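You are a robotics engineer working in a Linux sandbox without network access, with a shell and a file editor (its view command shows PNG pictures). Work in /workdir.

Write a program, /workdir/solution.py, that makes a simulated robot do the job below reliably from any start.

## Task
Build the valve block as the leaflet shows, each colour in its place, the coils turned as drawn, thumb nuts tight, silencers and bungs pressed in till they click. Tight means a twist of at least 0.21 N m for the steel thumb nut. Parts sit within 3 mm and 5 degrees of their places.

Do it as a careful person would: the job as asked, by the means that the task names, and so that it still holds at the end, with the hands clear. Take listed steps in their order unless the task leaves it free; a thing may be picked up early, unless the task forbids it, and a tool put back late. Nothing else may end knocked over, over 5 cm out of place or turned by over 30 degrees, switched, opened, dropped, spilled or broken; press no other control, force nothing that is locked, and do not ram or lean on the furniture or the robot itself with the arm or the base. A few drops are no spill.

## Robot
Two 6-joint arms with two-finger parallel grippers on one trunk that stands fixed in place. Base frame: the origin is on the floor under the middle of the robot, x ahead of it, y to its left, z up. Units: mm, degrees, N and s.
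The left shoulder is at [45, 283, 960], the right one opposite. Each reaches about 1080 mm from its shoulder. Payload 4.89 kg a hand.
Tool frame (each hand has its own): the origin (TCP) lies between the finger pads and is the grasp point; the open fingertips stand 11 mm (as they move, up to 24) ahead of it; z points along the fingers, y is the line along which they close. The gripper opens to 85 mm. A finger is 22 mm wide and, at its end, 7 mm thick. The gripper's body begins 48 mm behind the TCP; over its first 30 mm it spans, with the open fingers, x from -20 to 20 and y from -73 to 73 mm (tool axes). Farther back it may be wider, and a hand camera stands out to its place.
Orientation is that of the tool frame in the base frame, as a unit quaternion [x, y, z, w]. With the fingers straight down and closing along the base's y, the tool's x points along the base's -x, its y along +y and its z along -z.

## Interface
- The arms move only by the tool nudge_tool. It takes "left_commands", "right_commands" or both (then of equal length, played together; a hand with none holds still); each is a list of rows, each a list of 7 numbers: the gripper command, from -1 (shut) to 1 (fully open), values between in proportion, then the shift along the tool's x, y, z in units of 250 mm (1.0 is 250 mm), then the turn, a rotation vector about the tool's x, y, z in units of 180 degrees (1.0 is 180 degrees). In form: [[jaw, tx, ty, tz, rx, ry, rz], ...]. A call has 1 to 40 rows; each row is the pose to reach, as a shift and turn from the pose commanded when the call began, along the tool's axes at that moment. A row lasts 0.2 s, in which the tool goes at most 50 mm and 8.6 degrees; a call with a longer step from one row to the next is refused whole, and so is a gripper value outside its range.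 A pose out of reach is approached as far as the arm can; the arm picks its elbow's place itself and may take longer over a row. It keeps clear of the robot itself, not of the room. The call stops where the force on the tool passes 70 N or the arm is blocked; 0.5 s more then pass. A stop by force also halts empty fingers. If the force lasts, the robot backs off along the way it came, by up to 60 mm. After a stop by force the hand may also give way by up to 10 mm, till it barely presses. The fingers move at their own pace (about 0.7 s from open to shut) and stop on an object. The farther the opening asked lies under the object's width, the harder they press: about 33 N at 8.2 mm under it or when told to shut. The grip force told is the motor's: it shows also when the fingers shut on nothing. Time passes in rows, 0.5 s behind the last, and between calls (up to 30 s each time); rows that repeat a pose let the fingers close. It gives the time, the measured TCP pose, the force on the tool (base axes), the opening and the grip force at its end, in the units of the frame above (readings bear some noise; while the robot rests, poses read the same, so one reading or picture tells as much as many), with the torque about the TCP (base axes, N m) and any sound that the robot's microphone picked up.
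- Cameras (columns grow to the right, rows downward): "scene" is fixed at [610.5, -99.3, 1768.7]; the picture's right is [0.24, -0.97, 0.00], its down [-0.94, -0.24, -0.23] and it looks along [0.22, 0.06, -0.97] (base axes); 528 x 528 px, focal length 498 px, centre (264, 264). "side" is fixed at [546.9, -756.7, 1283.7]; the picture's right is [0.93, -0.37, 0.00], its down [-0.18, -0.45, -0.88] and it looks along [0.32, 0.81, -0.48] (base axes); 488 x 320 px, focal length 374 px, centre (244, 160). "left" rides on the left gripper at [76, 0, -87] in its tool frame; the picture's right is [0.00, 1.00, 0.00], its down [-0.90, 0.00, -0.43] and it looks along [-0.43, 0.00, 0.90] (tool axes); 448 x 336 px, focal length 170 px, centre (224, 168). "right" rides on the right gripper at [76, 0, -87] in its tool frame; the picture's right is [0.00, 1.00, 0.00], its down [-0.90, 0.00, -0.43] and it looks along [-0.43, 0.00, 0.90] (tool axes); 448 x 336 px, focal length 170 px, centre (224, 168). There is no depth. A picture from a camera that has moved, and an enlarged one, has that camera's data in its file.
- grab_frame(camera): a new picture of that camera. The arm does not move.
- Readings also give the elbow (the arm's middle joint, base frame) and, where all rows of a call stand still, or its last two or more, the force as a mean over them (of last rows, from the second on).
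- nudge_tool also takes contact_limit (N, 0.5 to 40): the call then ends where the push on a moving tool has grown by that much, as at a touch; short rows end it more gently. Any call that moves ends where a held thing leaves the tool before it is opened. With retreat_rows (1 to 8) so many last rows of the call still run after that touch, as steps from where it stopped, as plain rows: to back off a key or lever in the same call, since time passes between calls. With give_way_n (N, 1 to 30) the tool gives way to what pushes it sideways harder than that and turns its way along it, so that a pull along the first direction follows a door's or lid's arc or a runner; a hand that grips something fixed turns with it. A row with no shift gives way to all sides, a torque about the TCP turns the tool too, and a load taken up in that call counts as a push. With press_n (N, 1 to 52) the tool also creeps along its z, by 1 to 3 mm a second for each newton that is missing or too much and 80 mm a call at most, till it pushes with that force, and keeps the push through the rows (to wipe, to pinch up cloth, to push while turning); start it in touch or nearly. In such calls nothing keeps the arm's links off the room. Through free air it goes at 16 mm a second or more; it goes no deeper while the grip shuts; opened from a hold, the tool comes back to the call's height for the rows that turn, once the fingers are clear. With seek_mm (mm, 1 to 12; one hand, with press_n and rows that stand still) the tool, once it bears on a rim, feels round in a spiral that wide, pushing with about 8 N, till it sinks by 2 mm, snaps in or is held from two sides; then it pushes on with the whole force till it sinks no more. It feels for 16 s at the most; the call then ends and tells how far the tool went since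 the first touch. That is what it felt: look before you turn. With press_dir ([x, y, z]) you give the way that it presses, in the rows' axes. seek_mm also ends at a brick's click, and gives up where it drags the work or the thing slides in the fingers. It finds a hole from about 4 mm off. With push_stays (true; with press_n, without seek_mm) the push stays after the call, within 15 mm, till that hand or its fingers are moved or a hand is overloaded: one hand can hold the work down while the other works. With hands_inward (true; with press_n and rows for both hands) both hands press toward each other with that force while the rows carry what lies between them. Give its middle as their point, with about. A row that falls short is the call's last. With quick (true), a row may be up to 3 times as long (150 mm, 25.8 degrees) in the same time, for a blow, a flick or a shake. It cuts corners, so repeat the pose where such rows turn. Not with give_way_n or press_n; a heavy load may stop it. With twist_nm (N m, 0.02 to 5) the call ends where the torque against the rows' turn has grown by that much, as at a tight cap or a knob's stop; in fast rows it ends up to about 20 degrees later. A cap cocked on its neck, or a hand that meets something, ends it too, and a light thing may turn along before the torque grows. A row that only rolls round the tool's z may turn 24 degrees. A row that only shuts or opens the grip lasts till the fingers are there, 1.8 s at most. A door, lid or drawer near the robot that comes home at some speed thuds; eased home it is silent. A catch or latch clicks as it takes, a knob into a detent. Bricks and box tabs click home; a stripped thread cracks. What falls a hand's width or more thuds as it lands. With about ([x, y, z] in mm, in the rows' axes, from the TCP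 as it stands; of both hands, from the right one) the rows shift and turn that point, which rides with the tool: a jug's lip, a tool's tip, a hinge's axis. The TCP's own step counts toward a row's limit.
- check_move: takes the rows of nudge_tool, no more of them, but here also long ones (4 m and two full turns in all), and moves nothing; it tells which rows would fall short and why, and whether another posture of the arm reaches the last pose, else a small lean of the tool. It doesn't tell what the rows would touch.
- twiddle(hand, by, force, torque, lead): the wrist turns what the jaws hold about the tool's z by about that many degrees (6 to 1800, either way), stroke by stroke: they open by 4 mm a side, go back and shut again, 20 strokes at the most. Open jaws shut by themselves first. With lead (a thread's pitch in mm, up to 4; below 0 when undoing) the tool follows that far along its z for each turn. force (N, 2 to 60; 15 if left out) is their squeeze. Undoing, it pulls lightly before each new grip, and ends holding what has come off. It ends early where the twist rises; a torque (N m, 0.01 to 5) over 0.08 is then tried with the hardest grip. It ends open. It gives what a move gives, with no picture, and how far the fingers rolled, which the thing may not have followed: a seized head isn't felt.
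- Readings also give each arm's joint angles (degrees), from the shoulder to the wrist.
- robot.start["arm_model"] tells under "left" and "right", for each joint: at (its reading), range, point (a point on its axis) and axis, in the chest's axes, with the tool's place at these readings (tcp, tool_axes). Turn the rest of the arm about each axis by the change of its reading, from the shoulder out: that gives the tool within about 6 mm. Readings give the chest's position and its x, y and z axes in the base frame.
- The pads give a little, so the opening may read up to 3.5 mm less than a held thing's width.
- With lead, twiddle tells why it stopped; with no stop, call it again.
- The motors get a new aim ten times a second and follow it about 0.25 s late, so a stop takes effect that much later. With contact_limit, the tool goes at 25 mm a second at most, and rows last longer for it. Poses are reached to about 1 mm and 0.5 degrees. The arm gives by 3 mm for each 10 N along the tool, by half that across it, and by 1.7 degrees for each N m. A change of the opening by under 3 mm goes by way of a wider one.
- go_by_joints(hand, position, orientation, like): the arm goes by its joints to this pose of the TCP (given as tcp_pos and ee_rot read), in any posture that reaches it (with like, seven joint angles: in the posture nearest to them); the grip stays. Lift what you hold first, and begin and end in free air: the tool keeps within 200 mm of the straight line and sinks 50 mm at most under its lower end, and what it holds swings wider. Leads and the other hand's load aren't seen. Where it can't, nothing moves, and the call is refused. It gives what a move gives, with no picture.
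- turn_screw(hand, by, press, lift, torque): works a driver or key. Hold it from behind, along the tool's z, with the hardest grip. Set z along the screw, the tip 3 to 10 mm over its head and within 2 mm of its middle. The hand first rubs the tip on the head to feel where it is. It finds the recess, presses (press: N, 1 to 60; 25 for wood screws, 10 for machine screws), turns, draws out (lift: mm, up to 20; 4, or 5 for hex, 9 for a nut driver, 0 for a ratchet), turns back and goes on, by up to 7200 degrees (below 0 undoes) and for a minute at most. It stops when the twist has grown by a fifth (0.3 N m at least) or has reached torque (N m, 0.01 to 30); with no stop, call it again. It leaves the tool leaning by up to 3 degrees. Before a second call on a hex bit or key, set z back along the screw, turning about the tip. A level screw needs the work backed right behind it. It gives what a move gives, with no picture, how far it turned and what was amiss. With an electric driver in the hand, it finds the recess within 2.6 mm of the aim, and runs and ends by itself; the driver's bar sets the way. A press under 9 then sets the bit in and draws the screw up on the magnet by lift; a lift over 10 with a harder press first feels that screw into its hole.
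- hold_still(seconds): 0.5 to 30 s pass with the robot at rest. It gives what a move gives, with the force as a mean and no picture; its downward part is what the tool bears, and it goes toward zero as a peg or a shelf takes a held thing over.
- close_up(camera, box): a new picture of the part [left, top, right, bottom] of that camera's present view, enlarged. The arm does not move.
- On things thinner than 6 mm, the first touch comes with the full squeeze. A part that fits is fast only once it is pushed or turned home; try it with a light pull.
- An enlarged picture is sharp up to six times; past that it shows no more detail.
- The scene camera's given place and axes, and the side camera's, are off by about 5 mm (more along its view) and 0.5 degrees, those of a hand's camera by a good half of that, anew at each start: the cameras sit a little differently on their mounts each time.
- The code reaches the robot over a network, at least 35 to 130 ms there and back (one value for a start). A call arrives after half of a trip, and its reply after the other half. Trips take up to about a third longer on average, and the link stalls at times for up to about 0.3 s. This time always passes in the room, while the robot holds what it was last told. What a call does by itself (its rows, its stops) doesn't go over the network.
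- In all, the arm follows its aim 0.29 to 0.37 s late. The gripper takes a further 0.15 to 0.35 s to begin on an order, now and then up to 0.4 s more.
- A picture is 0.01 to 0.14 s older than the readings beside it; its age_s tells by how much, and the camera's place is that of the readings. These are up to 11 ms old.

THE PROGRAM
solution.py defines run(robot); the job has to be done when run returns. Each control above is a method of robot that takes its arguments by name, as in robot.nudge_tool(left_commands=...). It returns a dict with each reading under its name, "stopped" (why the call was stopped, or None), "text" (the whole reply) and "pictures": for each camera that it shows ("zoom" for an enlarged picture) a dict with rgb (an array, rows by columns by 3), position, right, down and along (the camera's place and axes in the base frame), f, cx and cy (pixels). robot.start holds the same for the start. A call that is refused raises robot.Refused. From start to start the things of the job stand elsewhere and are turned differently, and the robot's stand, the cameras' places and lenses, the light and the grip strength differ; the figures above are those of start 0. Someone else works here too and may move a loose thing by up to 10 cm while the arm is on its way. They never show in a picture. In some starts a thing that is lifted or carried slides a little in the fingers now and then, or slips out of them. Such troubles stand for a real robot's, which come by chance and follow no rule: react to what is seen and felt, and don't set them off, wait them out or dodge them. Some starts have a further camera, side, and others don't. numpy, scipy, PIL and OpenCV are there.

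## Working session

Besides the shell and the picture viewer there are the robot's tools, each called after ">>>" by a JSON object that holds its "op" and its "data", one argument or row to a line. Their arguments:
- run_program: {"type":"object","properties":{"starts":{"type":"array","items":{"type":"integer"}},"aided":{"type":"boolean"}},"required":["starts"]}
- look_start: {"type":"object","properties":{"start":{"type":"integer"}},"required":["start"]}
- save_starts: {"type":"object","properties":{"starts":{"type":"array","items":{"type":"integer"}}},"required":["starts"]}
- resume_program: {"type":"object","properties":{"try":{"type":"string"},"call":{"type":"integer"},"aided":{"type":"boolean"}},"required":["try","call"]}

Start 0 reads:
t: 0.0
left_tcp_pos: [555.8, 229.6, 1079.1]
left_ee_rot: [0.0, 1.0, 0.0, 0.0]
left_force: [-0.6, -0.2, -0.2]
left_moment: [0.01, -0.03, 0.01]
left_grip_width: 85.2
left_gripper_force: 0.1
left_joint angles: [6.4, 3.6, 0.0, 95.6, 99.3, 90.0, 6.4]
left_elbow: [85.3, 410.2, 1384.4]
right_tcp_pos: [538.1, -156.1, 1093.2]
right_ee_rot: [0.0, 1.0, 0.0, 0.0]
right_force: [-0.3, -0.7, -0.6]
right_moment: [0.01, 0.01, -0.01]
right_grip_width: 85.1
right_gripper_force: 0.0
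right_joint angles: [14.7, 5.5, 0.0, 91.6, 97.0, 90.0, 14.7]
right_elbow: [97.1, -403.8, 1382.2]
chest position: [-0.0, 0.1, 960.1]
chest axes: [[1.0, 0.0, 0.0], [0.0, 1.0, 0.0], [0.0, 0.0, 1.0]]
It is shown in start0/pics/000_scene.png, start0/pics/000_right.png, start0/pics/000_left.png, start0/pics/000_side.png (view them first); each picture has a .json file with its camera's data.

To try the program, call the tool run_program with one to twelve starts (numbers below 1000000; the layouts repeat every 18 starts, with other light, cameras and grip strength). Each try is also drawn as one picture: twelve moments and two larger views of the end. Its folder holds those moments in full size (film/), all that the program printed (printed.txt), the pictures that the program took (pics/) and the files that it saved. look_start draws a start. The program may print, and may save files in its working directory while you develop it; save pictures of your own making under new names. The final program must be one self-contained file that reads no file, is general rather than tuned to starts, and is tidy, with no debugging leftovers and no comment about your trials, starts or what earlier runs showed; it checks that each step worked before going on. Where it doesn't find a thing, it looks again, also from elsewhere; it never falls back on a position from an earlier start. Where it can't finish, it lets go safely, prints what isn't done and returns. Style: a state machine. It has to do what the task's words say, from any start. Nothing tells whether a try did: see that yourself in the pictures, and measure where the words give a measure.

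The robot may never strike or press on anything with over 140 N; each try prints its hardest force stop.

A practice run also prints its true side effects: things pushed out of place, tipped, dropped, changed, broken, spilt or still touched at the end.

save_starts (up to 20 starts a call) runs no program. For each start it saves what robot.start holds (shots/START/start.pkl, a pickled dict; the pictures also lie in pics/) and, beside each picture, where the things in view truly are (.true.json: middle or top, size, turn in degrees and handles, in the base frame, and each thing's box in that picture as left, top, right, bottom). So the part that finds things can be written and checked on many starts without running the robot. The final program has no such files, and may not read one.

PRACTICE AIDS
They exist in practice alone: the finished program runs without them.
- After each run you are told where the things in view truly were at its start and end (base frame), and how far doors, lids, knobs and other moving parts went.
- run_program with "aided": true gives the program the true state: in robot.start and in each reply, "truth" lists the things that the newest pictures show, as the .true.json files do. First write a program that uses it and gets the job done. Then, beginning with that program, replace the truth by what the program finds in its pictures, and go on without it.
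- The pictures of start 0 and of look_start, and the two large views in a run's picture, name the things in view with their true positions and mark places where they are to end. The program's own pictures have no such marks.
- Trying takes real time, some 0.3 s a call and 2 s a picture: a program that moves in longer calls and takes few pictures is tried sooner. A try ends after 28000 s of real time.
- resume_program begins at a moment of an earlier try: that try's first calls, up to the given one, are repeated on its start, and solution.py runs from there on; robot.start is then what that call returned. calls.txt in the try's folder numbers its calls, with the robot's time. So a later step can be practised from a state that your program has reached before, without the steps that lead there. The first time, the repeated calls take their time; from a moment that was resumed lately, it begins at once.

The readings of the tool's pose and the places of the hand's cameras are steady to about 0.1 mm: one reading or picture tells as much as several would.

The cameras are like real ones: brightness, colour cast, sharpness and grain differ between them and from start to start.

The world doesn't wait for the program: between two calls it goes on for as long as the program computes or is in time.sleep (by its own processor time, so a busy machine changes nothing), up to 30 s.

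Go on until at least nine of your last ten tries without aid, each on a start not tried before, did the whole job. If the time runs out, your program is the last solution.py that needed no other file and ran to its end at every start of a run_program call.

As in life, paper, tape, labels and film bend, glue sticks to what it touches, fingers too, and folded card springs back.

```bash
cd /workdir; ls -laR . | head -50; cat start0/pics/*.json; nproc; free -g
```

```text
.:
total 16
drwxr-xr-x  4 agent agent 4096 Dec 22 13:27 .
drwxr-xr-x 22 root  root  4096 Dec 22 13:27 ..
drwxr-xr-x  2 agent agent 4096 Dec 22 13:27 pics
drwxr-xr-x  3 agent agent 4096 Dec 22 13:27 start0

./pics:
total 8
drwxr-xr-x 2 agent agent 4096 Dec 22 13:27 .
drwxr-xr-x 4 agent agent 4096 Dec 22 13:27 ..

./start0:
total 12
drwxr-xr-x 3 agent agent 4096 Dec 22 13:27 .
drwxr-xr-x 4 agent agent 4096 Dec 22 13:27 ..
drwxr-xr-x 2 agent agent 4096 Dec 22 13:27 pics

./start0/pics:
total 1040
drwxr-xr-x 2 agent agent   4096 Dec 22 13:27 .
drwxr-xr-x 3 agent agent   4096 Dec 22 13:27 ..
-rw-r--r-- 1 agent agent    194 Jan  1  1970 000_left.json
-rw-r--r-- 1 agent agent 205568 Jan  1  1970 000_left.png
-rw-r--r-- 1 agent agent    192 Jan  1  1970 000_right.json
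-rw-r--r-- 1 agent agent 197586 Jan  1  1970 000_right.png
-rw-r--r-- 1 agent agent    196 Jan  1  1970 000_scene.json
-rw-r--r-- 1 agent agent 393182 Jan  1  1970 000_scene.png
-rw-r--r-- 1 agent agent    195 Jan  1  1970 000_side.json
-rw-r--r-- 1 agent agent 236390 Jan  1  1970 000_side.png
{"position": [479.1, 230.4, 1166.3], "right": [-0.002, 1.0, -0.0015], "down": [0.9027, 0.0024, 0.4304], "along": [0.4304, -0.0005, -0.9027], "f": 169.6, "cx": 224.0, "cy": 168.0, "age_s": 0.106}{"position": [462.1, -155.3, 1180.4], "right": [-0.0014, 1.0, -0.0011], "down": [0.9028, 0.0017, 0.43], "along": [0.43, -0.0004, -0.9028], "f": 169.6, "cx": 224.0, "cy": 168.0, "age_s": 0.111}{"position": [610.5, -99.3, 1768.7], "right": [0.2437, -0.9699, 0.0], "down": [-0.9445, -0.2373, -0.2272], "along": [0.2204, 0.0554, -0.9738], "f": 497.6, "cx": 264.0, "cy": 264.0, "age_s": 0.111}{"position": [546.9, -756.7, 1283.7], "right": [0.93, -0.3675, 0.0], "down": [-0.1774, -0.4489, -0.8758], "along": [0.3218, 0.8145, -0.4827], "f": 373.8, "cx": 244.0, "cy": 160.0, "age_s": 0.106}2
               total        used        free      shared  buff/cache   available
Mem:               3           0           3           0           0           3
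Swap:              0           0           0
```

View /workdir/start0/pics/000_scene.png

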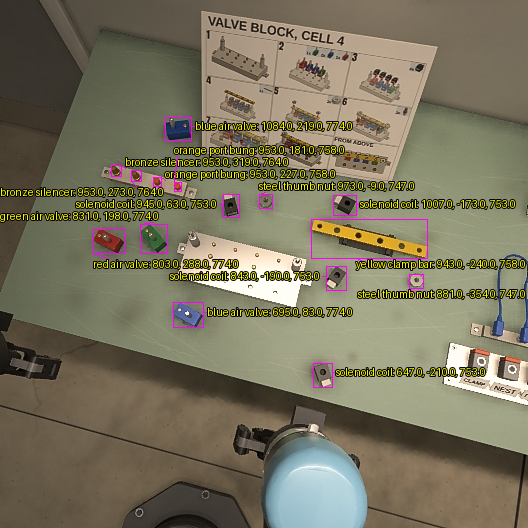

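View /workdir/start0/pics/000_right.png

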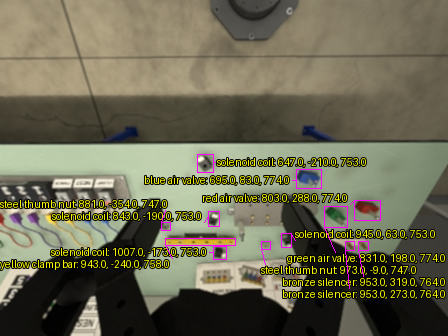

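View /workdir/start0/pics/000_left.png

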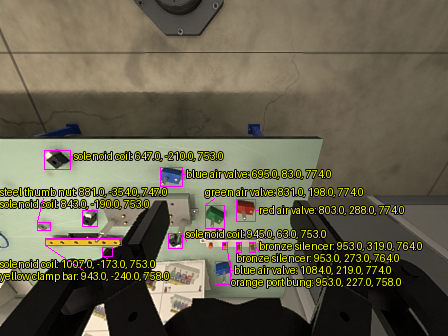

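View /workdir/start0/pics/000_side.png

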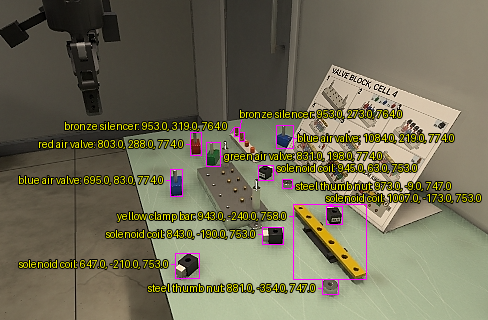

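>>> {"op": "save_starts", "data": {
  "starts": [0,1,2,3,4,5,6,7,8,9,10,11,12,13,14,15,16,17]
}}

```text
shots/0: start.pkl, pics/000_scene.true.json, pics/000_right.true.json, pics/000_left.true.json, pics/000_side.true.json
shots/1: start.pkl, pics/000_scene.true.json, pics/000_right.true.json, pics/000_left.true.json, pics/000_side.true.json
shots/2: start.pkl, pics/000_scene.true.json, pics/000_right.true.json, pics/000_left.true.json, pics/000_side.true.json
shots/3: start.pkl, pics/000_scene.true.json, pics/000_right.true.json, pics/000_left.true.json, pics/000_side.true.json
shots/4: start.pkl, pics/000_scene.true.json, pics/000_right.true.json, pics/000_left.true.json, pics/000_side.true.json
shots/5: start.pkl, pics/000_scene.true.json, pics/000_right.true.json, pics/000_left.true.json, pics/000_side.true.json
shots/6: start.pkl, pics/000_scene.true.json, pics/000_right.true.json, pics/000_left.true.json, pics/000_side.true.json
shots/7: start.pkl, pics/000_scene.true.json, pics/000_right.true.json, pics/000_left.true.json, pics/000_side.true.json
shots/8: start.pkl, pics/000_scene.true.json, pics/000_right.true.json, pics/000_left.true.json, pics/000_side.true.json
shots/9: start.pkl, pics/000_scene.true.json, pics/000_right.true.json, pics/000_left.true.json, pics/000_side.true.json
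shots/10: start.pkl, pics/000_scene.true.json, pics/000_right.true.json, pics/000_left.true.json, pics/000_side.true.json
shots/11: start.pkl, pics/000_scene.true.json, pics/000_right.true.json, pics/000_left.true.json, pics/000_side.true.json
shots/12: start.pkl, pics/000_scene.true.json, pics/000_right.true.json, pics/000_left.true.json, pics/000_side.true.json
shots/13: start.pkl, pics/000_scene.true.json, pics/000_right.true.json, pics/000_left.true.json, pics/000_side.true.json
shots/14: start.pkl, pics/000_scene.true.json, pics/000_right.true.json, pics/000_left.true.json, pics/000_side.true.json
shots/15: start.pkl, pics/000_scene.true.json, pics/000_right.true.json, pics/000_left.true.json, pics/000_side.true.json
shots/16: start.pkl, pics/000_scene.true.json, pics/000_right.true.json, pics/000_left.true.json, pics/000_side.true.json
shots/17: start.pkl, pics/000_scene.true.json, pics/000_right.true.json, pics/000_left.true.json, pics/000_side.true.json
```

```bash
cd /workdir; ls -R shots | head -40; cat shots/0/pics/*scene.true.json; python3 -c "
import pickle
d=pickle.load(open('shots/0/start.pkl','rb'))
for k,v in d.items():
    if k!='pictures': print(k,v)
print({k:{a:(b if a!='rgb' else b.shape) for a,b in v.items()} for k,v in d['pictures'].items()})
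"; python3 -V; pip list 2>/dev/null
```

```text
shots:
0
1
10
11
12
13
14
15
16
17
2
3
4
5
6
7
8
9

shots/0:
pics
start.pkl

shots/0/pics:
000_left.json
000_left.png
000_left.true.json
000_right.json
000_right.png
000_right.true.json
000_scene.json
000_scene.png
000_scene.true.json
000_side.json
000_side.png
000_side.true.json

shots/1:
pics
{"time_s": 0.0, "things": [{"name": "red air valve", "centre": [803.0, 288.0, 774.0], "size": [28.0, 50.0, 68.0], "yaw": 169.0, "tilt": 0, "foot_top_z": [740.0, 808.0], "box": [93, 229, 124, 253]}, {"name": "solenoid coil", "centre": [1007.0, -173.0, 753.0], "size": [26.0, 42.0, 26.0], "yaw": -15.0, "tilt": 0, "foot_top_z": [740.0, 766.0], "box": [333, 195, 356, 215]}, {"name": "blue air valve", "centre": [695.0, 83.0, 774.0], "size": [28.0, 50.0, 68.0], "yaw": 166.0, "tilt": 0, "foot_top_z": [740.0, 808.0], "box": [173, 302, 203, 327]}, {"name": "solenoid coil", "centre": [843.0, -190.0, 753.0], "size": [26.0, 42.0, 26.0], "yaw": 70.0, "tilt": 0, "foot_top_z": [740.0, 766.0], "box": [326, 266, 346, 290]}, {"name": "blue air valve", "centre": [1084.0, 219.0, 774.0], "size": [28.0, 50.0, 68.0], "yaw": 22.0, "tilt": 0, "foot_top_z": [740.0, 808.0], "box": [165, 117, 191, 140]}, {"name": "solenoid coil", "centre": [945.0, 63.0, 753.0], "size": [26.0, 42.0, 26.0], "yaw": -61.0, "tilt": 0, "foot_top_z": [740.0, 766.0], "box": [223, 194, 239, 217]}, {"name": "green air valve", "centre": [831.0, 198.0, 774.0], "size": [28.0, 50.0, 68.0], "yaw": 146.0, "tilt": 0, "foot_top_z": [740.0, 808.0], "box": [140, 224, 167, 253]}, {"name": "solenoid coil", "centre": [647.0, -210.0, 753.0], "size": [26.0, 42.0, 26.0], "yaw": 122.0, "tilt": 0, "foot_top_z": [740.0, 766.0], "box": [313, 363, 332, 387]}, {"name": "yellow clamp bar", "centre": [943.0, -240.0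, 758.0], "size": [242.0, 24.0, 8.0], "yaw": -90.0, "tilt": 0, "foot_top_z": [754.0, 762.0], "box": [311, 219, 427, 258]}, {"name": "steel thumb nut", "centre": [881.0, -354.0, 747.0], "size": [28.0, 28.0, 15.0], "yaw": -39.0, "tilt": 0, "foot_top_z": [740.0, 755.0], "box": [409, 274, 423, 288]}, {"name": "steel thumb nut", "centre": [973.0, -9.0, 747.0], "size": [28.0, 28.0, 15.0], "yaw": 99.0, "tilt": 0, "foot_top_z": [740.0, 755.0], "box": [259, 194, 272, 208]}, {"name": "bronze silencer", "centre": [953.0, 319.0, 764.0], "size": [16.0, 16.0, 41.0], "yaw": -90.0, "tilt": 0, "foot_top_z": [744.0, 785.0], "box": [111, 165, 121, 176]}, {"name": "bronze silencer", "centre": [953.0, 273.0, 764.0], "size": [16.0, 16.0, 41.0], "yaw": -90.0, "tilt": 0, "foot_top_z": [744.0, 785.0], "box": [131, 170, 141, 181]}, {"name": "orange port bung", "centre": [953.0, 227.0, 758.0], "size": [14.0, 14.0, 28.0], "yaw": -90.0, "tilt": 0, "foot_top_z": [744.0, 772.0], "box": [153, 177, 161, 186]}, {"name": "orange port bung", "centre": [953.0, 181.0, 758.0], "size": [14.0, 14.0, 28.0], "yaw": -90.0, "tilt": 0, "foot_top_z": [744.0, 772.0], "box": [174, 182, 181, 191]}]}stopped None
text t: 0.0
left_tcp_pos: [555.8, 229.6, 1079.1]
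left_ee_rot: [0.0, 1.0, 0.0, 0.0]
left_force: [-0.6, -0.2, -0.2]
left_moment: [0.01, -0.03, 0.01]
left_grip_width: 85.2
left_gripper_force: 0.1
left_joint angles: [6.4, 3.6, 0.0, 95.6, 99.3, 90.0, 6.4]
left_elbow: [85.3, 410.2, 1384.4]
right_tcp_pos: [538.1, -156.1, 1093.2]
right_ee_rot: [0.0, 1.0, 0.0, 0.0]
right_force: [-0.3, -0.7, -0.6]
right_moment: [0.01, 0.01, -0.01]
right_grip_width: 85.1
right_gripper_force: 0.0
right_joint angles: [14.7, 5.5, 0.0, 91.6, 97.0, 90.0, 14.7]
right_elbow: [97.1, -403.8, 1382.2]
chest position: [-0.0, 0.1, 960.1]
chest axes: [[1.0, 0.0, 0.0], [0.0, 1.0, 0.0], [0.0, 0.0, 1.0]]
t 0.0
left_tcp_pos [555.8, 229.6, 1079.1]
left_ee_rot [0.0, 1.0, 0.0, 0.0]
left_force [-0.6, -0.2, -0.2]
left_moment [0.01, -0.03, 0.01]
left_grip_width 85.2
left_gripper_force 0.1
left_joint angles [6.4, 3.6, 0.0, 95.6, 99.3, 90.0, 6.4]
left_elbow [85.3, 410.2, 1384.4]
right_tcp_pos [538.1, -156.1, 1093.2]
right_ee_rot [0.0, 1.0, 0.0, 0.0]
right_force [-0.3, -0.7, -0.6]
right_moment [0.01, 0.01, -0.01]
right_grip_width 85.1
right_gripper_force 0.0
right_joint angles [14.7, 5.5, 0.0, 91.6, 97.0, 90.0, 14.7]
right_elbow [97.1, -403.8, 1382.2]
chest position [-0.0, 0.1, 960.1]
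chest axes [[1.0, 0.0, 0.0], [0.0, 1.0, 0.0], [0.0, 0.0, 1.0]]
arm_model {'left': {'at': [6.39, 3.62, 0.0, 95.65, 99.28, 89.98, 6.4], 'range': [[-170.0, 170.0], [-95.0, 112.0], [0.0, 0.0], [2.0, 164.0], [-66.0, 273.0], [-170.0, 170.0], [-175.0, 175.0]], 'point': [[60.0, 420.0, 0.0], [44.6, 282.9, 0.0], [44.6, 282.9, 0.0], [85.9, 410.1, 424.2], [470.4, 367.0, 361.0], [456.2, 240.8, 361.0], [555.6, 229.6, 261.0]], 'axis': [[0.0, 0.0, -1.0], [0.1113, 0.9938, 0.0], [0.0, 0.0, 0.0], [0.1113, 0.9938, 0.0], [-0.1113, -0.9938, 0.0], [0.9938, -0.1113, 0.0002], [-0.0002, 0.0003, 1.0]], 'slides': [False, False, False, False, False, False, False], 'tcp': [555.7, 229.6, 119.0], 'tool_axes': [[-1.0, -0.0002, -0.0002], [-0.0002, 1.0, -0.0003], [0.0002, -0.0003, -1.0]]}, 'right': {'at': [14.67, 5.46, 0.0, 91.56, 97.01, 90.0, 14.67], 'range': [[-170.0, 170.0], [-95.0, 112.0], [0.0, 0.0], [2.0, 164.0], [-66.0, 273.0], [-170.0, 170.0], [-175.0, 175.0]], 'point': [[60.0, -420.0, 0.0], [25.1, -286.5, 0.0], [25.1, -286.5, 0.0], [97.3, -403.0, 423.1], [473.7, -304.5, 375.2], [441.6, -181.6, 375.2], [538.3, -156.3, 275.2]], 'axis': [[0.0, 0.0, 1.0], [-0.2532, 0.9674, 0.0], [0.0, 0.0, 0.0], [-0.2532, 0.9674, 0.0], [0.2532, -0.9674, 0.0], [-0.9674, -0.2532, 0.0001], [-0.0001, 0.0, -1.0]], 'slides': [False, False, False, False, False, False, False], 'tcp': [538.3, -156.3, 133.1], 'tool_axes': [[-1.0, 0.0001, 0.0001], [0.0001, 1.0, 0.0], [-0.0001, 0.0, -1.0]]}}
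{'scene': {'position': array([ 610.5,  -99.3, 1768.7]), 'right': array([ 0.2437, -0.9699,  0.    ]), 'down': array([-0.9445, -0.2373, -0.2272]), 'along': array([ 0.2204,  0.0554, -0.9738]), 'f': 497.6, 'cx': 264.0, 'cy': 264.0, 'age_s': 0.111, 'rgb': (528, 528, 3)}, 'right': {'position': array([ 462.1, -155.3, 1180.4]), 'right': array([-0.0014,  1.    , -0.0011]), 'down': array([0.9028, 0.0017, 0.43  ]), 'along': array([ 4.300e-01, -4.000e-04, -9.028e-01]), 'f': 169.6, 'cx': 224.0, 'cy': 168.0, 'age_s': 0.111, 'rgb': (336, 448, 3)}, 'left': {'position': array([ 479.1,  230.4, 1166.3]), 'right': array([-0.002 ,  1.    , -0.0015]), 'down': array([0.9027, 0.0024, 0.4304]), 'along': array([ 4.304e-01, -5.000e-04, -9.027e-01]), 'f': 169.6, 'cx': 224.0, 'cy': 168.0, 'age_s': 0.106, 'rgb': (336, 448, 3)}, 'side': {'position': array([ 546.9, -756.7, 1283.7]), 'right': array([ 0.93  , -0.3675,  0.    ]), 'down': array([-0.1774, -0.4489, -0.8758]), 'along': array([ 0.3218,  0.8145, -0.4827]), 'f': 373.8, 'cx': 244.0, 'cy': 160.0, 'age_s': 0.106, 'rgb': (320, 488, 3)}}
Python 3.13.15
```

```bash
cd /workdir; cat > /tmp/m.py <<'E'
import pickle,numpy as np,cv2
ims=[]
for s in range(18):
    d=pickle.load(open(f'shots/{s}/start.pkl','rb'))
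    p=d['pictures']['scene']
    print(s,p['position'],p['along'],p['f'],p['rgb'].shape,list(d['pictures']),d['chest position'],d['left_tcp_pos'],d['right_tcp_pos'],d['pictures']['left']['f'])
    ims.append(cv2.resize(p['rgb'],(528,528)))
for k in range(2):
    a=np.vstack([np.hstack(ims[k*9+i*3:k*9+i*3+3]) for i in range(3)])
    cv2.imwrite(f'/tmp/all{k}.png',a[:,:,::-1])
E
python3 /tmp/m.py; python3 -c "
import scipy,cv2,numpy,PIL;print(scipy.__version__,cv2.__version__,numpy.__version__)"; python3 -c "import torch"; python3 -c "import sklearn"; python3 -c "import matplotlib"; which gcc
```

```text
0 [ 610.5  -99.3 1768.7] [ 0.2204  0.0554 -0.9738] 497.6 (528, 528, 3) ['scene', 'right', 'left', 'side'] [-0.0, 0.1, 960.1] [555.8, 229.6, 1079.1] [538.1, -156.1, 1093.2] 169.6
1 [ 571.6 -272.3 1799.8] [ 0.1732  0.1978 -0.9648] 531.8 (528, 528, 3) ['scene', 'right', 'left', 'side'] [0.1, 0.1, 960.1] [508.3, 236.1, 1055.7] [500.9, -251.8, 1100.7] 169.6
2 [ 5.1940e+02 -1.8000e+00  1.8561e+03] [ 0.1915  0.0172 -0.9813] 547.3 (528, 528, 3) ['scene', 'right', 'left', 'side'] [-0.0, -0.0, 959.9] [481.7, 286.7, 1133.0] [547.0, -121.2, 1094.5] 169.6
3 [ 529.2  176.4 1755.9] [ 0.2346 -0.246  -0.9405] 558.2 (528, 528, 3) ['scene', 'right', 'left', 'side'] [0.2, 0.1, 960.0] [530.8, 179.9, 1079.6] [626.3, -275.6, 1114.7] 169.6
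4 [ 642.7  281.7 1807.9] [ 0.1977 -0.2354 -0.9516] 487.9 (528, 528, 3) ['scene', 'right', 'left', 'side'] [-0.0, 0.1, 959.9] [583.6, 380.7, 1028.9] [522.3, -201.9, 1078.7] 169.6
5 [ 613.3 -140.  1901.4] [ 0.2136  0.1223 -0.9692] 529.1 (528, 528, 3) ['scene', 'right', 'left', 'side'] [-0.0, 0.0, 959.8] [631.2, 332.9, 1052.1] [526.5, -192.2, 1026.8] 169.6
6 [ 527.6 -200.6 1881.8] [ 0.2446  0.1705 -0.9545] 423.9 (528, 528, 3) ['scene', 'right', 'left', 'side'] [-0.1, -0.1, 960.1] [624.2, 275.5, 1117.5] [520.2, -208.9, 1102.3] 169.6
7 [ 714.8  -47.  1798.5] [ 0.0546  0.1979 -0.9787] 570.0 (528, 528, 3) ['scene', 'right', 'left', 'side'] [-0.1, -0.1, 959.9] [539.8, 474.5, 1055.6] [558.7, -45.3, 1027.8] 169.6
8 [ 567.9  -44.3 1869.7] [ 0.1599  0.0231 -0.9869] 514.1 (528, 528, 3) ['scene', 'right', 'left', 'side'] [-0.1, -0.1, 960.0] [565.9, 191.2, 1031.9] [577.5, -271.3, 1120.6] 169.6
9 [ 586.6   24.2 1899.1] [ 0.2427  0.0166 -0.97  ] 484.8 (528, 528, 3) ['scene', 'right', 'left', 'side'] [0.1, 0.3, 959.9] [574.3, 300.0, 1071.4] [546.3, -125.3, 1102.5] 169.6
10 [ 291.7 -454.3 2156.5] [ 0.3025  0.1967 -0.9326] 707.5 (528, 528, 3) ['scene', 'right', 'left', 'side'] [0.1, -0.1, 960.1] [590.0, 220.8, 1095.2] [558.2, -271.2, 1080.9] 169.6
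11 [ 703.7  126.9 1863.8] [ 0.0959 -0.1833 -0.9784] 513.0 (528, 528, 3) ['scene', 'right', 'left', 'side'] [0.1, 0.0, 960.0] [609.2, 212.3, 1086.6] [543.9, -313.8, 1122.4] 169.6
12 [ 600.6 -335.7 1832.5] [ 0.1413  0.1851 -0.9725] 484.6 (528, 528, 3) ['scene', 'right', 'left', 'side'] [0.1, -0.0, 960.3] [555.4, 76.6, 1077.7] [549.3, -407.4, 1116.9] 169.6
13 [ 377.5   93.3 1790.1] [ 0.3739 -0.0643 -0.9252] 602.2 (528, 528, 3) ['scene', 'right', 'left', 'side'] [0.0, -0.1, 960.0] [592.1, 395.5, 1046.9] [544.6, -132.0, 1091.3] 169.6
14 [ 618.8 -322.6 1843.4] [ 0.1208  0.1224 -0.9851] 522.8 (528, 528, 3) ['scene', 'right', 'left', 'side'] [0.2, -0.0, 960.2] [604.4, 165.8, 1058.3] [539.7, -364.3, 1131.7] 169.6
15 [ 597.  -129.9 1858.4] [ 0.2024  0.0574 -0.9776] 491.0 (528, 528, 3) ['scene', 'right', 'left', 'side'] [-0.2, 0.1, 959.9] [541.9, 143.7, 1081.9] [603.3, -307.0, 1040.5] 169.6
16 [ 559.3  187.1 1988.3] [ 0.1846 -0.2058 -0.961 ] 664.7 (528, 528, 3) ['scene', 'right', 'left', 'side'] [0.0, 0.0, 960.2] [376.2, 626.1, 1036.5] [666.3, -250.5, 1039.9] 169.6
17 [ 739.2 -780.1 2139.9] [-0.0595  0.3411 -0.9381] 685.6 (528, 528, 3) ['scene', 'right', 'left', 'side'] [0.1, 0.2, 960.0] [472.3, 43.2, 1125.1] [639.6, -467.5, 1024.7] 169.6
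1.16.1 4.12.0 2.3.5Traceback (most recent call last):
  File "<string>", line 1, in <module>
    import torch
ModuleNotFoundError: No module named 'torch'
Traceback (most recent call last):
  File "<string>", line 1, in <module>
    import sklearn
ModuleNotFoundError: No module named 'sklearn'
Traceback (most recent call last):
  File "<string>", line 1, in <module>
    import matplotlib
ModuleNotFoundError: No module named 'matplotlib'
which: no gcc in (/usr/local/sbin:/usr/local/bin:/usr/sbin:/usr/bin:/sbin:/bin)
```

View /tmp/all0.png

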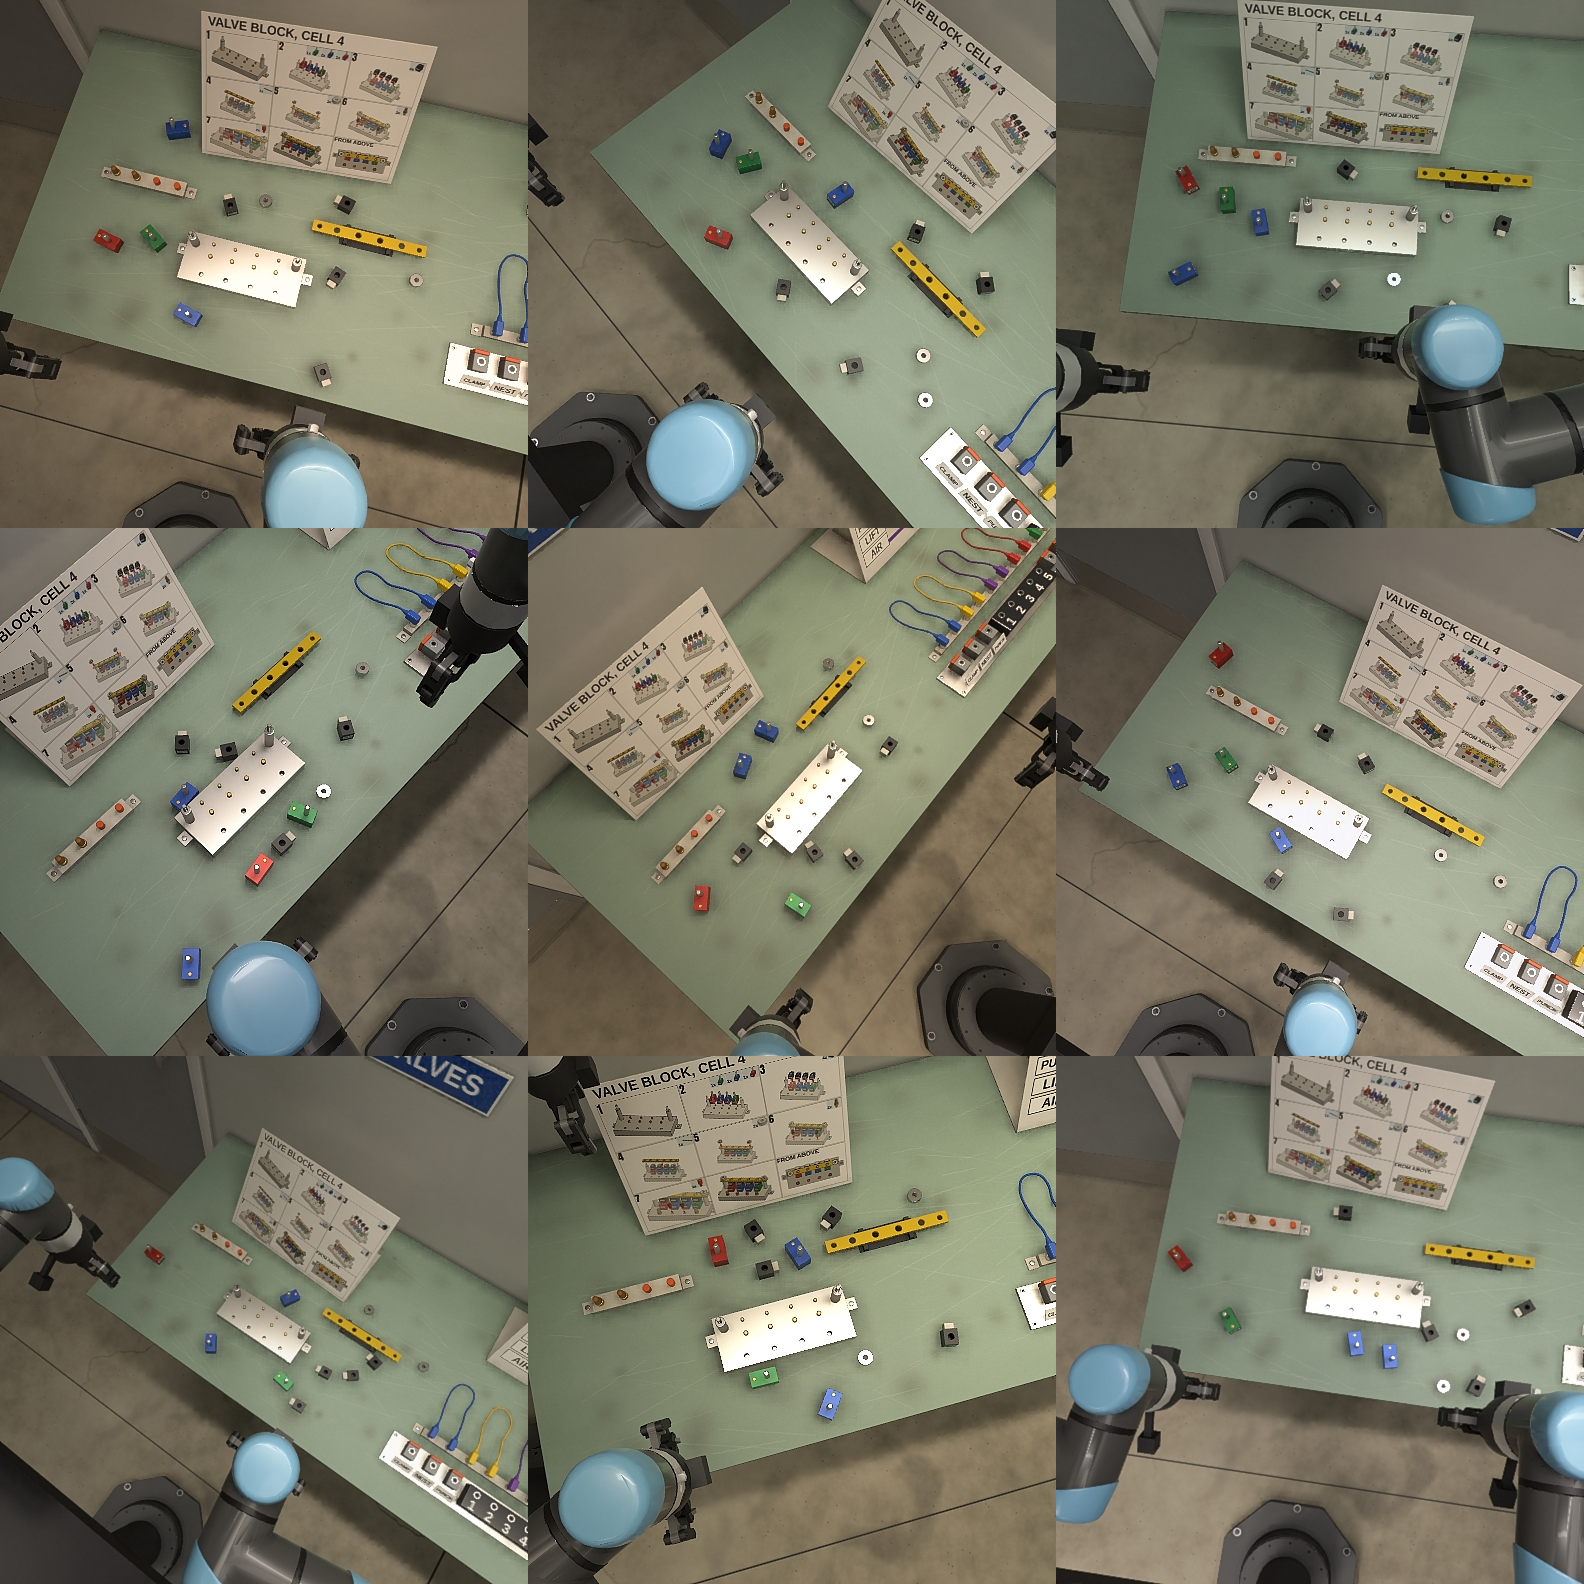

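View /tmp/all1.png

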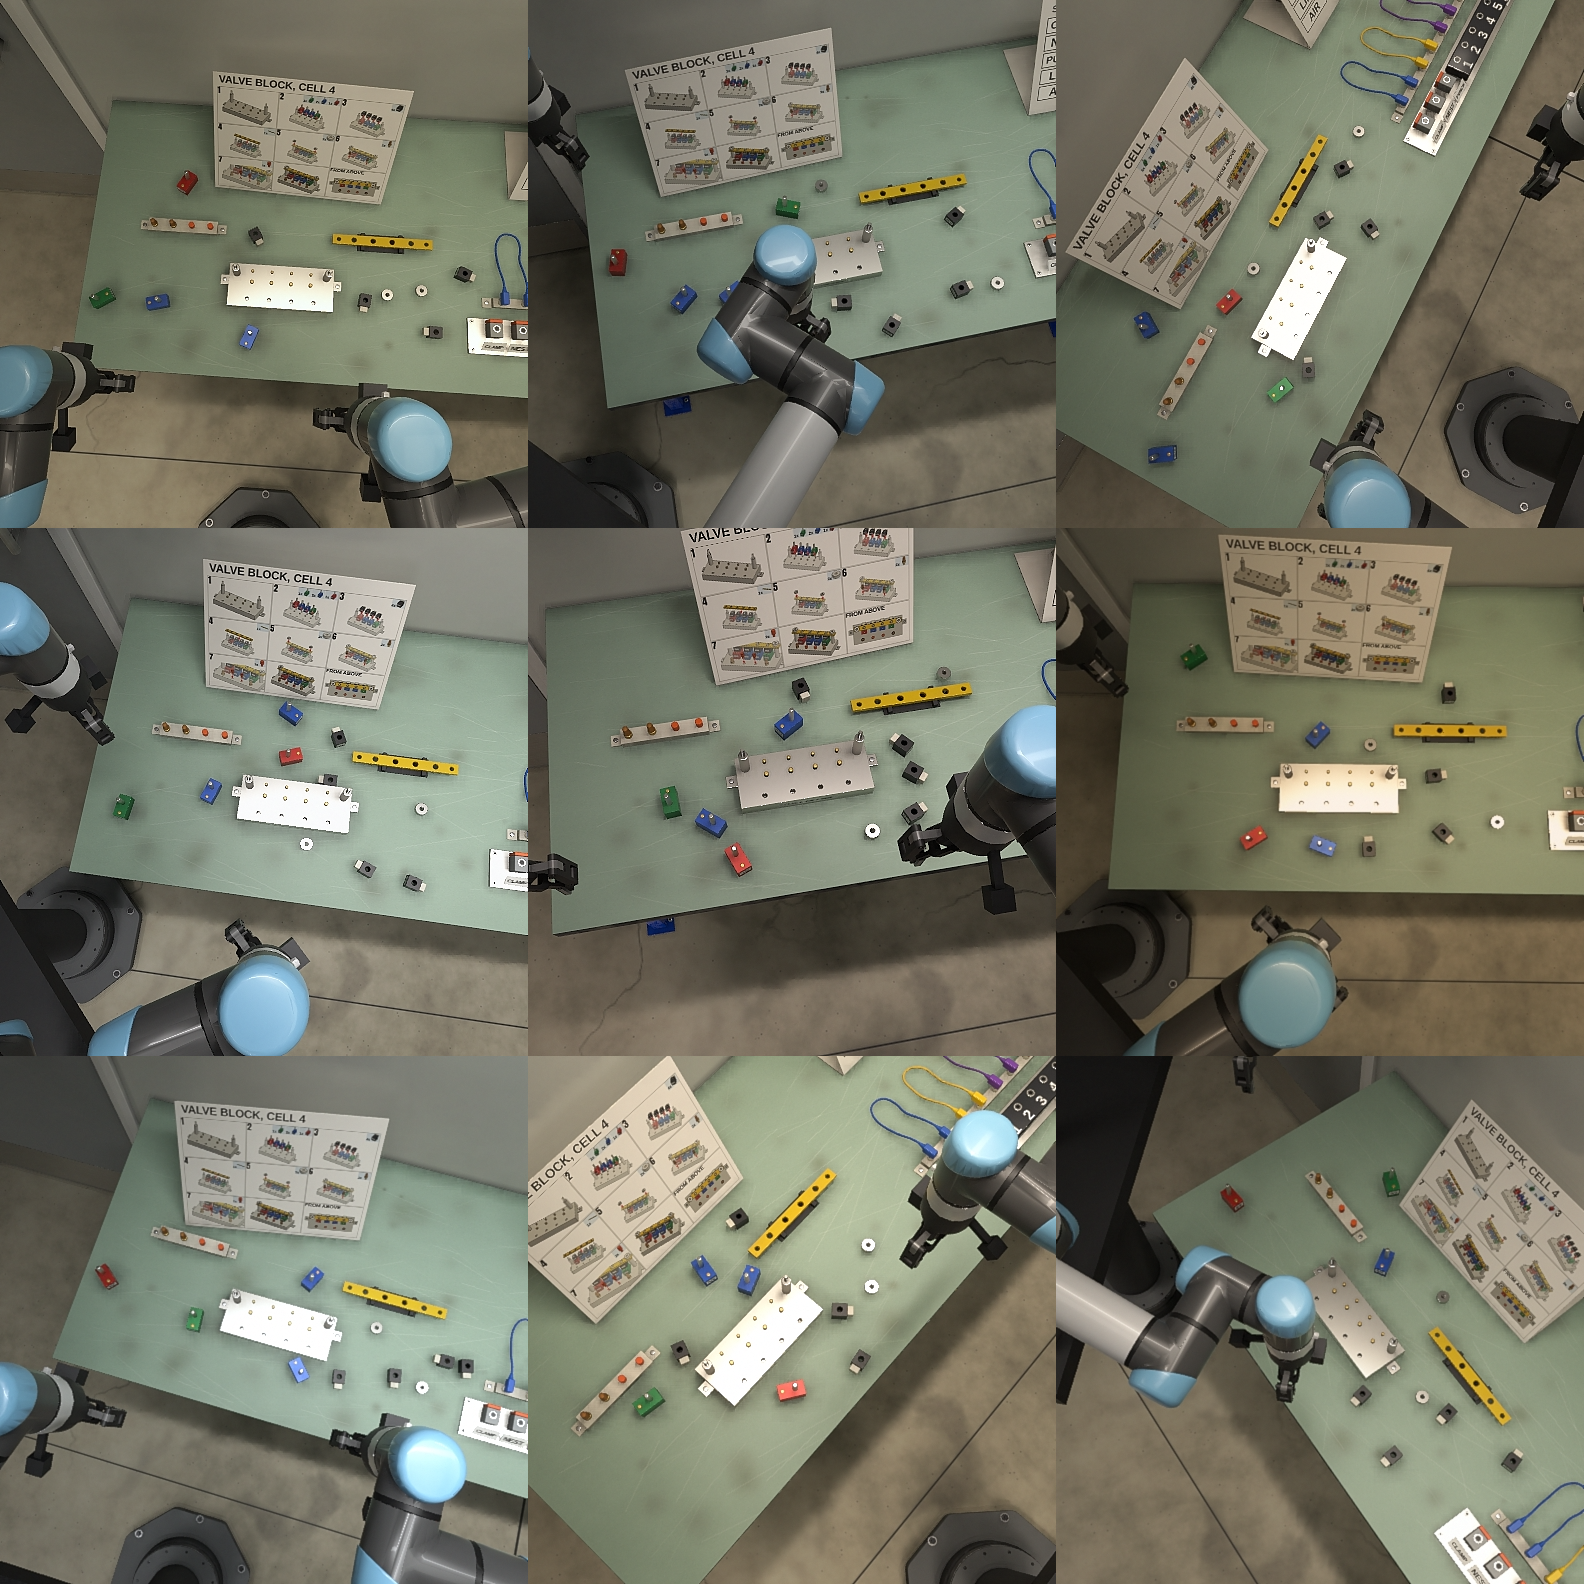

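```bash
cd /workdir; cat > /tmp/m.py <<'E'
import json,glob
for s in range(18):
    th={}
    for f in glob.glob(f'shots/{s}/pics/*.true.json'):
        for t in json.load(open(f))['things']:
            th[(t['name'],tuple(t['centre']))]=t
    print(s,'; '.join(f"{k[0].split()[0][:2]}{k[0].split()[-1][:3]} {int(k[1][0])},{int(k[1][1])},{int(t['yaw'])}"+(f" T{t['tilt']}" if t['tilt'] else '') for k,t in sorted(th.items())), set(t['foot_top_z'][0] for t in th.values()))
E
python3 /tmp/m.py
cat > solution.py <<'E'
import numpy as np
def run(robot):
    for box in ([200,10,320,130],[270,25,360,115],[345,35,435,125],[195,65,285,155],[265,70,355,160],[335,80,425,170],[325,115,405,195],[195,100,275,180],[260,110,340,190],[170,200,320,350],[100,140,200,240],[305,185,435,315]):
        r=robot.close_up(camera='scene',box=box)
    print(r['text']); print({k:v for k,v in r['pictures']['zoom'].items() if k!='rgb'}, r['pictures']['zoom']['rgb'].shape)
    for box in ([160,120,280,240],[160,220,220,290],[290,190,380,300],[220,115,300,195]):
        r=robot.close_up(camera='side',box=box)
    print(r.keys())
E
```

```text
0 blval 695,83,166; blval 1084,219,22; brsil 953,273,-90; brsil 953,319,-90; grval 831,198,146; orbun 953,181,-90; orbun 953,227,-90; reval 803,288,169; socoi 647,-210,122; socoi 843,-190,70; socoi 945,63,-61; socoi 1007,-173,-15; stnut 881,-354,-39; stnut 973,-9,99; yebar 943,-240,-90 {744.0, 754.0, 740.0}
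1 blval 822,245,115; blval 936,-14,-97; brsil 953,223,-90; brsil 953,269,-90; grval 839,170,-117; orbun 953,131,-90; orbun 953,177,-90; reval 684,83,-153; socoi 709,-288,60; socoi 709,-89,129; socoi 1001,-177,-63; socoi 1024,-345,-38; stnut 772,-428,91; stnut 829,-366,179; yebar 943,-290,-90 {744.0, 754.0, 740.0}
2 blval 685,302,32; blval 807,155,105; brsil 953,223,-90; brsil 953,269,-90; grval 850,229,99; orbun 953,131,-90; orbun 953,177,-90; reval 887,320,-56; socoi 655,-246,-126; socoi 679,-3,-133; socoi 840,-351,77; socoi 936,-21,147; stnut 710,-133,98; stnut 854,-237,-7; yebar 943,-290,-90 {744.0, 754.0, 740.0}
3 blval 655,231,-136; blval 881,32,-174; brsil 953,223,-90; brsil 953,269,-90; grval 699,-97,111; orbun 953,131,-90; orbun 953,177,-90; reval 684,33,8; socoi 687,-36,176; socoi 760,-290,-123; socoi 893,-89,-33; socoi 971,-46,-135; stnut 701,-161,170; stnut 822,-419,-73; yebar 943,-290,-90 {744.0, 754.0, 740.0}
4 blval 981,40,24; blval 996,-61,105; brsil 953,273,-90; brsil 953,319,-90; grval 684,198,97; orbun 953,181,-90; orbun 953,227,-90; reval 847,318,-141; socoi 657,45,-100; socoi 733,88,-106; socoi 754,-213,3; socoi 847,194,1; stnut 831,-241,-54; stnut 1001,-301,159; yebar 943,-240,-90 {744.0, 754.0, 740.0}
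5 blval 728,21,-27; blval 735,297,-37; brsil 953,273,-90; brsil 953,319,-90; grval 823,221,-24; orbun 953,181,-90; orbun 953,227,-90; reval 1038,372,-103; socoi 650,-11,-98; socoi 659,-175,-154; socoi 976,-53,-33; socoi 993,66,0; stnut 874,-297,-76; stnut 887,-433,-156; yebar 943,-240,-90 {744.0, 754.0, 740.0}
6 blval 686,87,125; blval 921,-18,61; brsil 953,273,-90; brsil 953,319,-90; grval 713,-135,172; reval 806,386,-1; socoi 682,-199,2; socoi 796,-209,7; socoi 829,-275,37; socoi 898,-305,-14; stnut 964,-426,50; stnut 1022,-221,-42; yebar 943,-240,-90 {744.0, 754.0, 740.0}
7 blval 794,7,143; blval 814,296,-163; brsil 431,303,0; brsil 477,303,0; grval 691,84,-91; orbun 523,303,0; orbun 569,303,0; reval 669,342,178; socoi 747,359,-162; socoi 751,283,-90; socoi 893,348,127; socoi 1042,71,-12; stnut 881,71,2; stnut 1067,353,-43; valea 749,511,0; yebar 990,293,0 {744.0, 754.0, 740.0}
8 blval 693,-170,102; blval 710,-93,106; brsil 953,173,-90; brsil 953,219,-90; grval 721,185,-54; orbun 953,81,-90; orbun 953,127,-90; reval 844,320,136; socoi 658,-362,-112; socoi 761,-247,-59; socoi 837,-446,36; socoi 1002,-25,2; stnut 646,-292,82; stnut 763,-322,21; yebar 943,-340,-90 {744.0, 754.0, 740.0}
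9 blval 692,66,-110; blval 759,288,-165; brsil 953,273,-90; brsil 953,319,-90; grval 760,421,33; orbun 953,181,-90; orbun 953,227,-90; reval 1067,251,-118; socoi 733,-358,-2; socoi 790,-199,82; socoi 874,-441,158; socoi 936,67,121; stnut 814,-254,-171; stnut 830,-335,61; yebar 943,-240,-90 {744.0, 754.0, 740.0}
10 blval 561,-12,-93; blval 626,-90,74; brsil 660,122,-45; brsil 693,89,-45; grval 856,-76,22; orbun 725,57,-45; orbun 758,24,-45; reval 551,155,122; socoi 736,-289,37; socoi 755,-402,-90; socoi 904,-485,-124; socoi 1046,-392,-104; stnut 946,-106,-54; stnut 956,-541,-65; yebar 1049,-281,-45 {744.0, 754.0, 740.0}
11 blval 910,416,-57; blval 1078,206,60; brsil 953,273,-90; brsil 953,319,-90; grval 757,191,157; orbun 953,181,-90; orbun 953,227,-90; reval 945,79,164; socoi 727,123,-149; socoi 744,-211,63; socoi 849,-185,150; socoi 865,-316,145; stnut 877,-414,-127; stnut 935,-11,-122; yebar 943,-240,-90 {744.0, 754.0, 740.0}
12 blval 655,-64,-64; blval 915,-25,15; brsil 660,122,-45; brsil 693,89,-45; grval 476,27,-53; orbun 725,57,-45; orbun 758,24,-45; reval 849,-108,65; socoi 821,-407,22; socoi 881,-204,45; socoi 887,-502,-151; socoi 968,-136,-21; stnut 753,-289,-52; stnut 1010,-384,153; yebar 1049,-281,-45 {744.0, 754.0, 740.0}
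13 blval 748,183,140; blval 924,10,-147; brsil 953,273,-90; brsil 953,319,-90; grval 801,252,94; orbun 953,181,-90; orbun 953,227,-90; reval 672,143,-68; socoi 707,-191,-158; socoi 782,-209,138; socoi 849,-196,-50; socoi 996,-29,104; stnut 686,-105,93; stnut 990,-320,175; yebar 943,-240,-90 {744.0, 754.0, 740.0}
14 blval 678,-266,24; blval 838,-87,93; brsil 660,122,-45; brsil 693,89,-45; grval 766,234,-99; orbun 725,57,-45; orbun 758,24,-45; reval 587,-153,78; socoi 746,-333,-41; socoi 877,-426,178; socoi 957,-328,-129; socoi 1112,-218,-42; stnut 905,-181,111; stnut 976,-486,-91; yebar 1049,-281,-45 {744.0, 754.0, 740.0}
15 blval 726,-171,131; blval 939,-146,65; brsil 953,173,-90; brsil 953,219,-90; grval 772,87,-86; orbun 953,81,-90; orbun 953,127,-90; reval 812,317,-41; socoi 731,-262,99; socoi 768,-381,100; socoi 833,-531,101; socoi 837,-478,0; stnut 766,-446,93; stnut 870,-317,109; yebar 943,-340,-90 {744.0, 754.0, 740.0}
16 blval 911,-76,21; blval 991,-32,-103; blplu 820,-523,90; brsil 953,273,-90; brsil 953,319,-90; grval 887,225,170; orbun 953,181,-90; orbun 953,227,-90; reval 704,32,145; socoi 645,-93,8; socoi 734,-150,130; socoi 907,118,67; socoi 1018,-153,-12; stnut 724,-226,86; stnut 785,-289,110; yebar 943,-240,-90 {744.0, 754.0, 740.0, 743.0}
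17 blval 600,-334,-157; blval 769,-126,-14; brsil 590,51,-45; brsil 622,18,-45; grval 757,75,22; orbun 655,-14,-45; orbun 687,-47,-45; reval 403,-28,50; socoi 763,-436,144; socoi 841,-547,139; socoi 940,-443,143; socoi 1083,-510,-29; stnut 889,-413,-66; stnut 906,-184,-32; yebar 978,-351,-45 {744.0, 754.0, 740.0}
```

>>> {"op": "run_program", "data": {
  "starts": [0],
  "aided": true
}}

```text
start 0: the program ran to its end; ended at 1 s after 16 calls; force stops 0; side effects: none; picture: runs/002_start0/film.png
truly, at the start (base frame, mm): red air valve middle [803.0, 288.0, 774.0], turned 169.0 degrees; solenoid coil middle [1007.0, -173.0, 753.0], turned -15.0 degrees; blue air valve middle [695.0, 83.0, 774.0], turned 166.0 degrees; solenoid coil middle [843.0, -190.0, 753.0], turned 70.0 degrees; blue air valve middle [1084.0, 219.0, 774.0], turned 22.0 degrees; solenoid coil middle [945.0, 63.0, 753.0], turned -61.0 degrees; green air valve middle [831.0, 198.0, 774.0], turned 146.0 degrees; solenoid coil middle [647.0, -210.0, 753.0], turned 122.0 degrees; yellow clamp bar middle [943.0, -240.0, 758.0], turned -90.0 degrees; steel thumb nut middle [881.0, -354.0, 747.0], turned -39.0 degrees; steel thumb nut middle [973.0, -9.0, 747.0], turned 99.0 degrees; bronze silencer middle [953.0, 319.0, 764.0], turned -90.0 degrees; bronze silencer middle [953.0, 273.0, 764.0], turned -90.0 degrees; orange port bung middle [953.0, 227.0, 758.0], turned -90.0 degrees; orange port bung middle [953.0, 181.0, 758.0], turned -90.0 degrees
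truly, at the end (base frame, mm): red air valve middle [803.0, 288.0, 774.0], turned 169.0 degrees; solenoid coil middle [1007.0, -173.0, 753.0], turned -15.0 degrees; blue air valve middle [695.0, 83.0, 774.0], turned 166.0 degrees; solenoid coil middle [843.0, -190.0, 753.0], turned 70.0 degrees; blue air valve middle [1084.0, 219.0, 774.0], turned 22.0 degrees; solenoid coil middle [945.0, 63.0, 753.0], turned -61.0 degrees; green air valve middle [831.0, 198.0, 774.0], turned 146.0 degrees; solenoid coil middle [647.0, -210.0, 753.0], turned 122.0 degrees; yellow clamp bar middle [943.0, -240.0, 758.0], turned -90.0 degrees; steel thumb nut middle [881.0, -354.0, 747.0], turned -39.0 degrees; steel thumb nut middle [973.0, -9.0, 747.0], turned 99.0 degrees; bronze silencer middle [953.0, 319.0, 764.0], turned -90.0 degrees; bronze silencer middle [953.0, 273.0, 764.0], turned -90.0 degrees; orange port bung middle [953.0, 227.0, 758.0], turned -90.0 degrees; orange port bung middle [953.0, 181.0, 758.0], turned -90.0 degrees
4.06 times; it has an f, cx and cy of its own
{'position': array([ 610.5,  -99.3, 1768.7]), 'right': array([ 0.2437, -0.9699,  0.    ]), 'down': array([-0.9445, -0.2373, -0.2272]), 'along': array([ 0.2204,  0.0554, -0.9738]), 'f': 2021.0, 'cx': -166.5, 'cy': 320.9, 'age_s': 0.105} (528, 528, 3)
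dict_keys(['stopped', 'text', '4.00 times; it has an f, cx and cy of its own', 'truth', 'pictures'])
```

```bash
cd /workdir; ls runs/002_start0 runs/002_start0/pics; cat runs/002_start0/calls.txt; mkdir -p tools; cat > tools/mont.py <<'E'
import sys,cv2,numpy as np
out=sys.argv[1]; nc=int(sys.argv[2]); fs=sys.argv[3:]
ims=[cv2.imread(f) for f in fs]
H=max(i.shape[0] for i in ims); W=max(i.shape[1] for i in ims)
nr=(len(ims)+nc-1)//nc
a=np.zeros((nr*H,nc*W,3),np.uint8)
for k,i in enumerate(ims):
    i=i.copy(); cv2.putText(i,fs[k].split('/')[-1][:-4],(3,14),0,0.5,(0,255,255),1)
    a[k//nc*H:k//nc*H+i.shape[0],k%nc*W:k%nc*W+i.shape[1]]=i
cv2.imwrite(out,a)
E
python3 tools/mont.py /tmp/a.png 3 $(ls runs/002_start0/pics/*zoom*.png | head -9); python3 tools/mont.py /tmp/b.png 3 $(ls runs/002_start0/pics/*zoom*.png | tail -7)
```

```text
runs/002_start0:
calls.txt
film
film.png
pics
printed.txt
solution.py

runs/002_start0/pics:
000_left.json
000_left.png
000_right.json
000_right.png
000_scene.json
000_scene.png
000_side.json
000_side.png
001_zoom.json
001_zoom.png
002_zoom.json
002_zoom.png
003_zoom.json
003_zoom.png
004_zoom.json
004_zoom.png
005_zoom.json
005_zoom.png
006_zoom.json
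006_zoom.png
007_zoom.json
007_zoom.png
008_zoom.json
008_zoom.png
009_zoom.json
009_zoom.png
010_zoom.json
010_zoom.png
011_zoom.json
011_zoom.png
012_zoom.json
012_zoom.png
013_zoom.json
013_zoom.png
014_zoom.json
014_zoom.png
015_zoom.json
015_zoom.png
016_zoom.json
016_zoom.png
1 0.1 s close_up
2 0.2 s close_up
3 0.2 s close_up
4 0.3 s close_up
5 0.4 s close_up
6 0.5 s close_up
7 0.6 s close_up
8 0.7 s close_up
9 0.8 s close_up
10 0.9 s close_up
11 1.0 s close_up
12 1.1 s close_up
13 1.1 s close_up
14 1.2 s close_up
15 1.3 s close_up
16 1.4 s close_up
```

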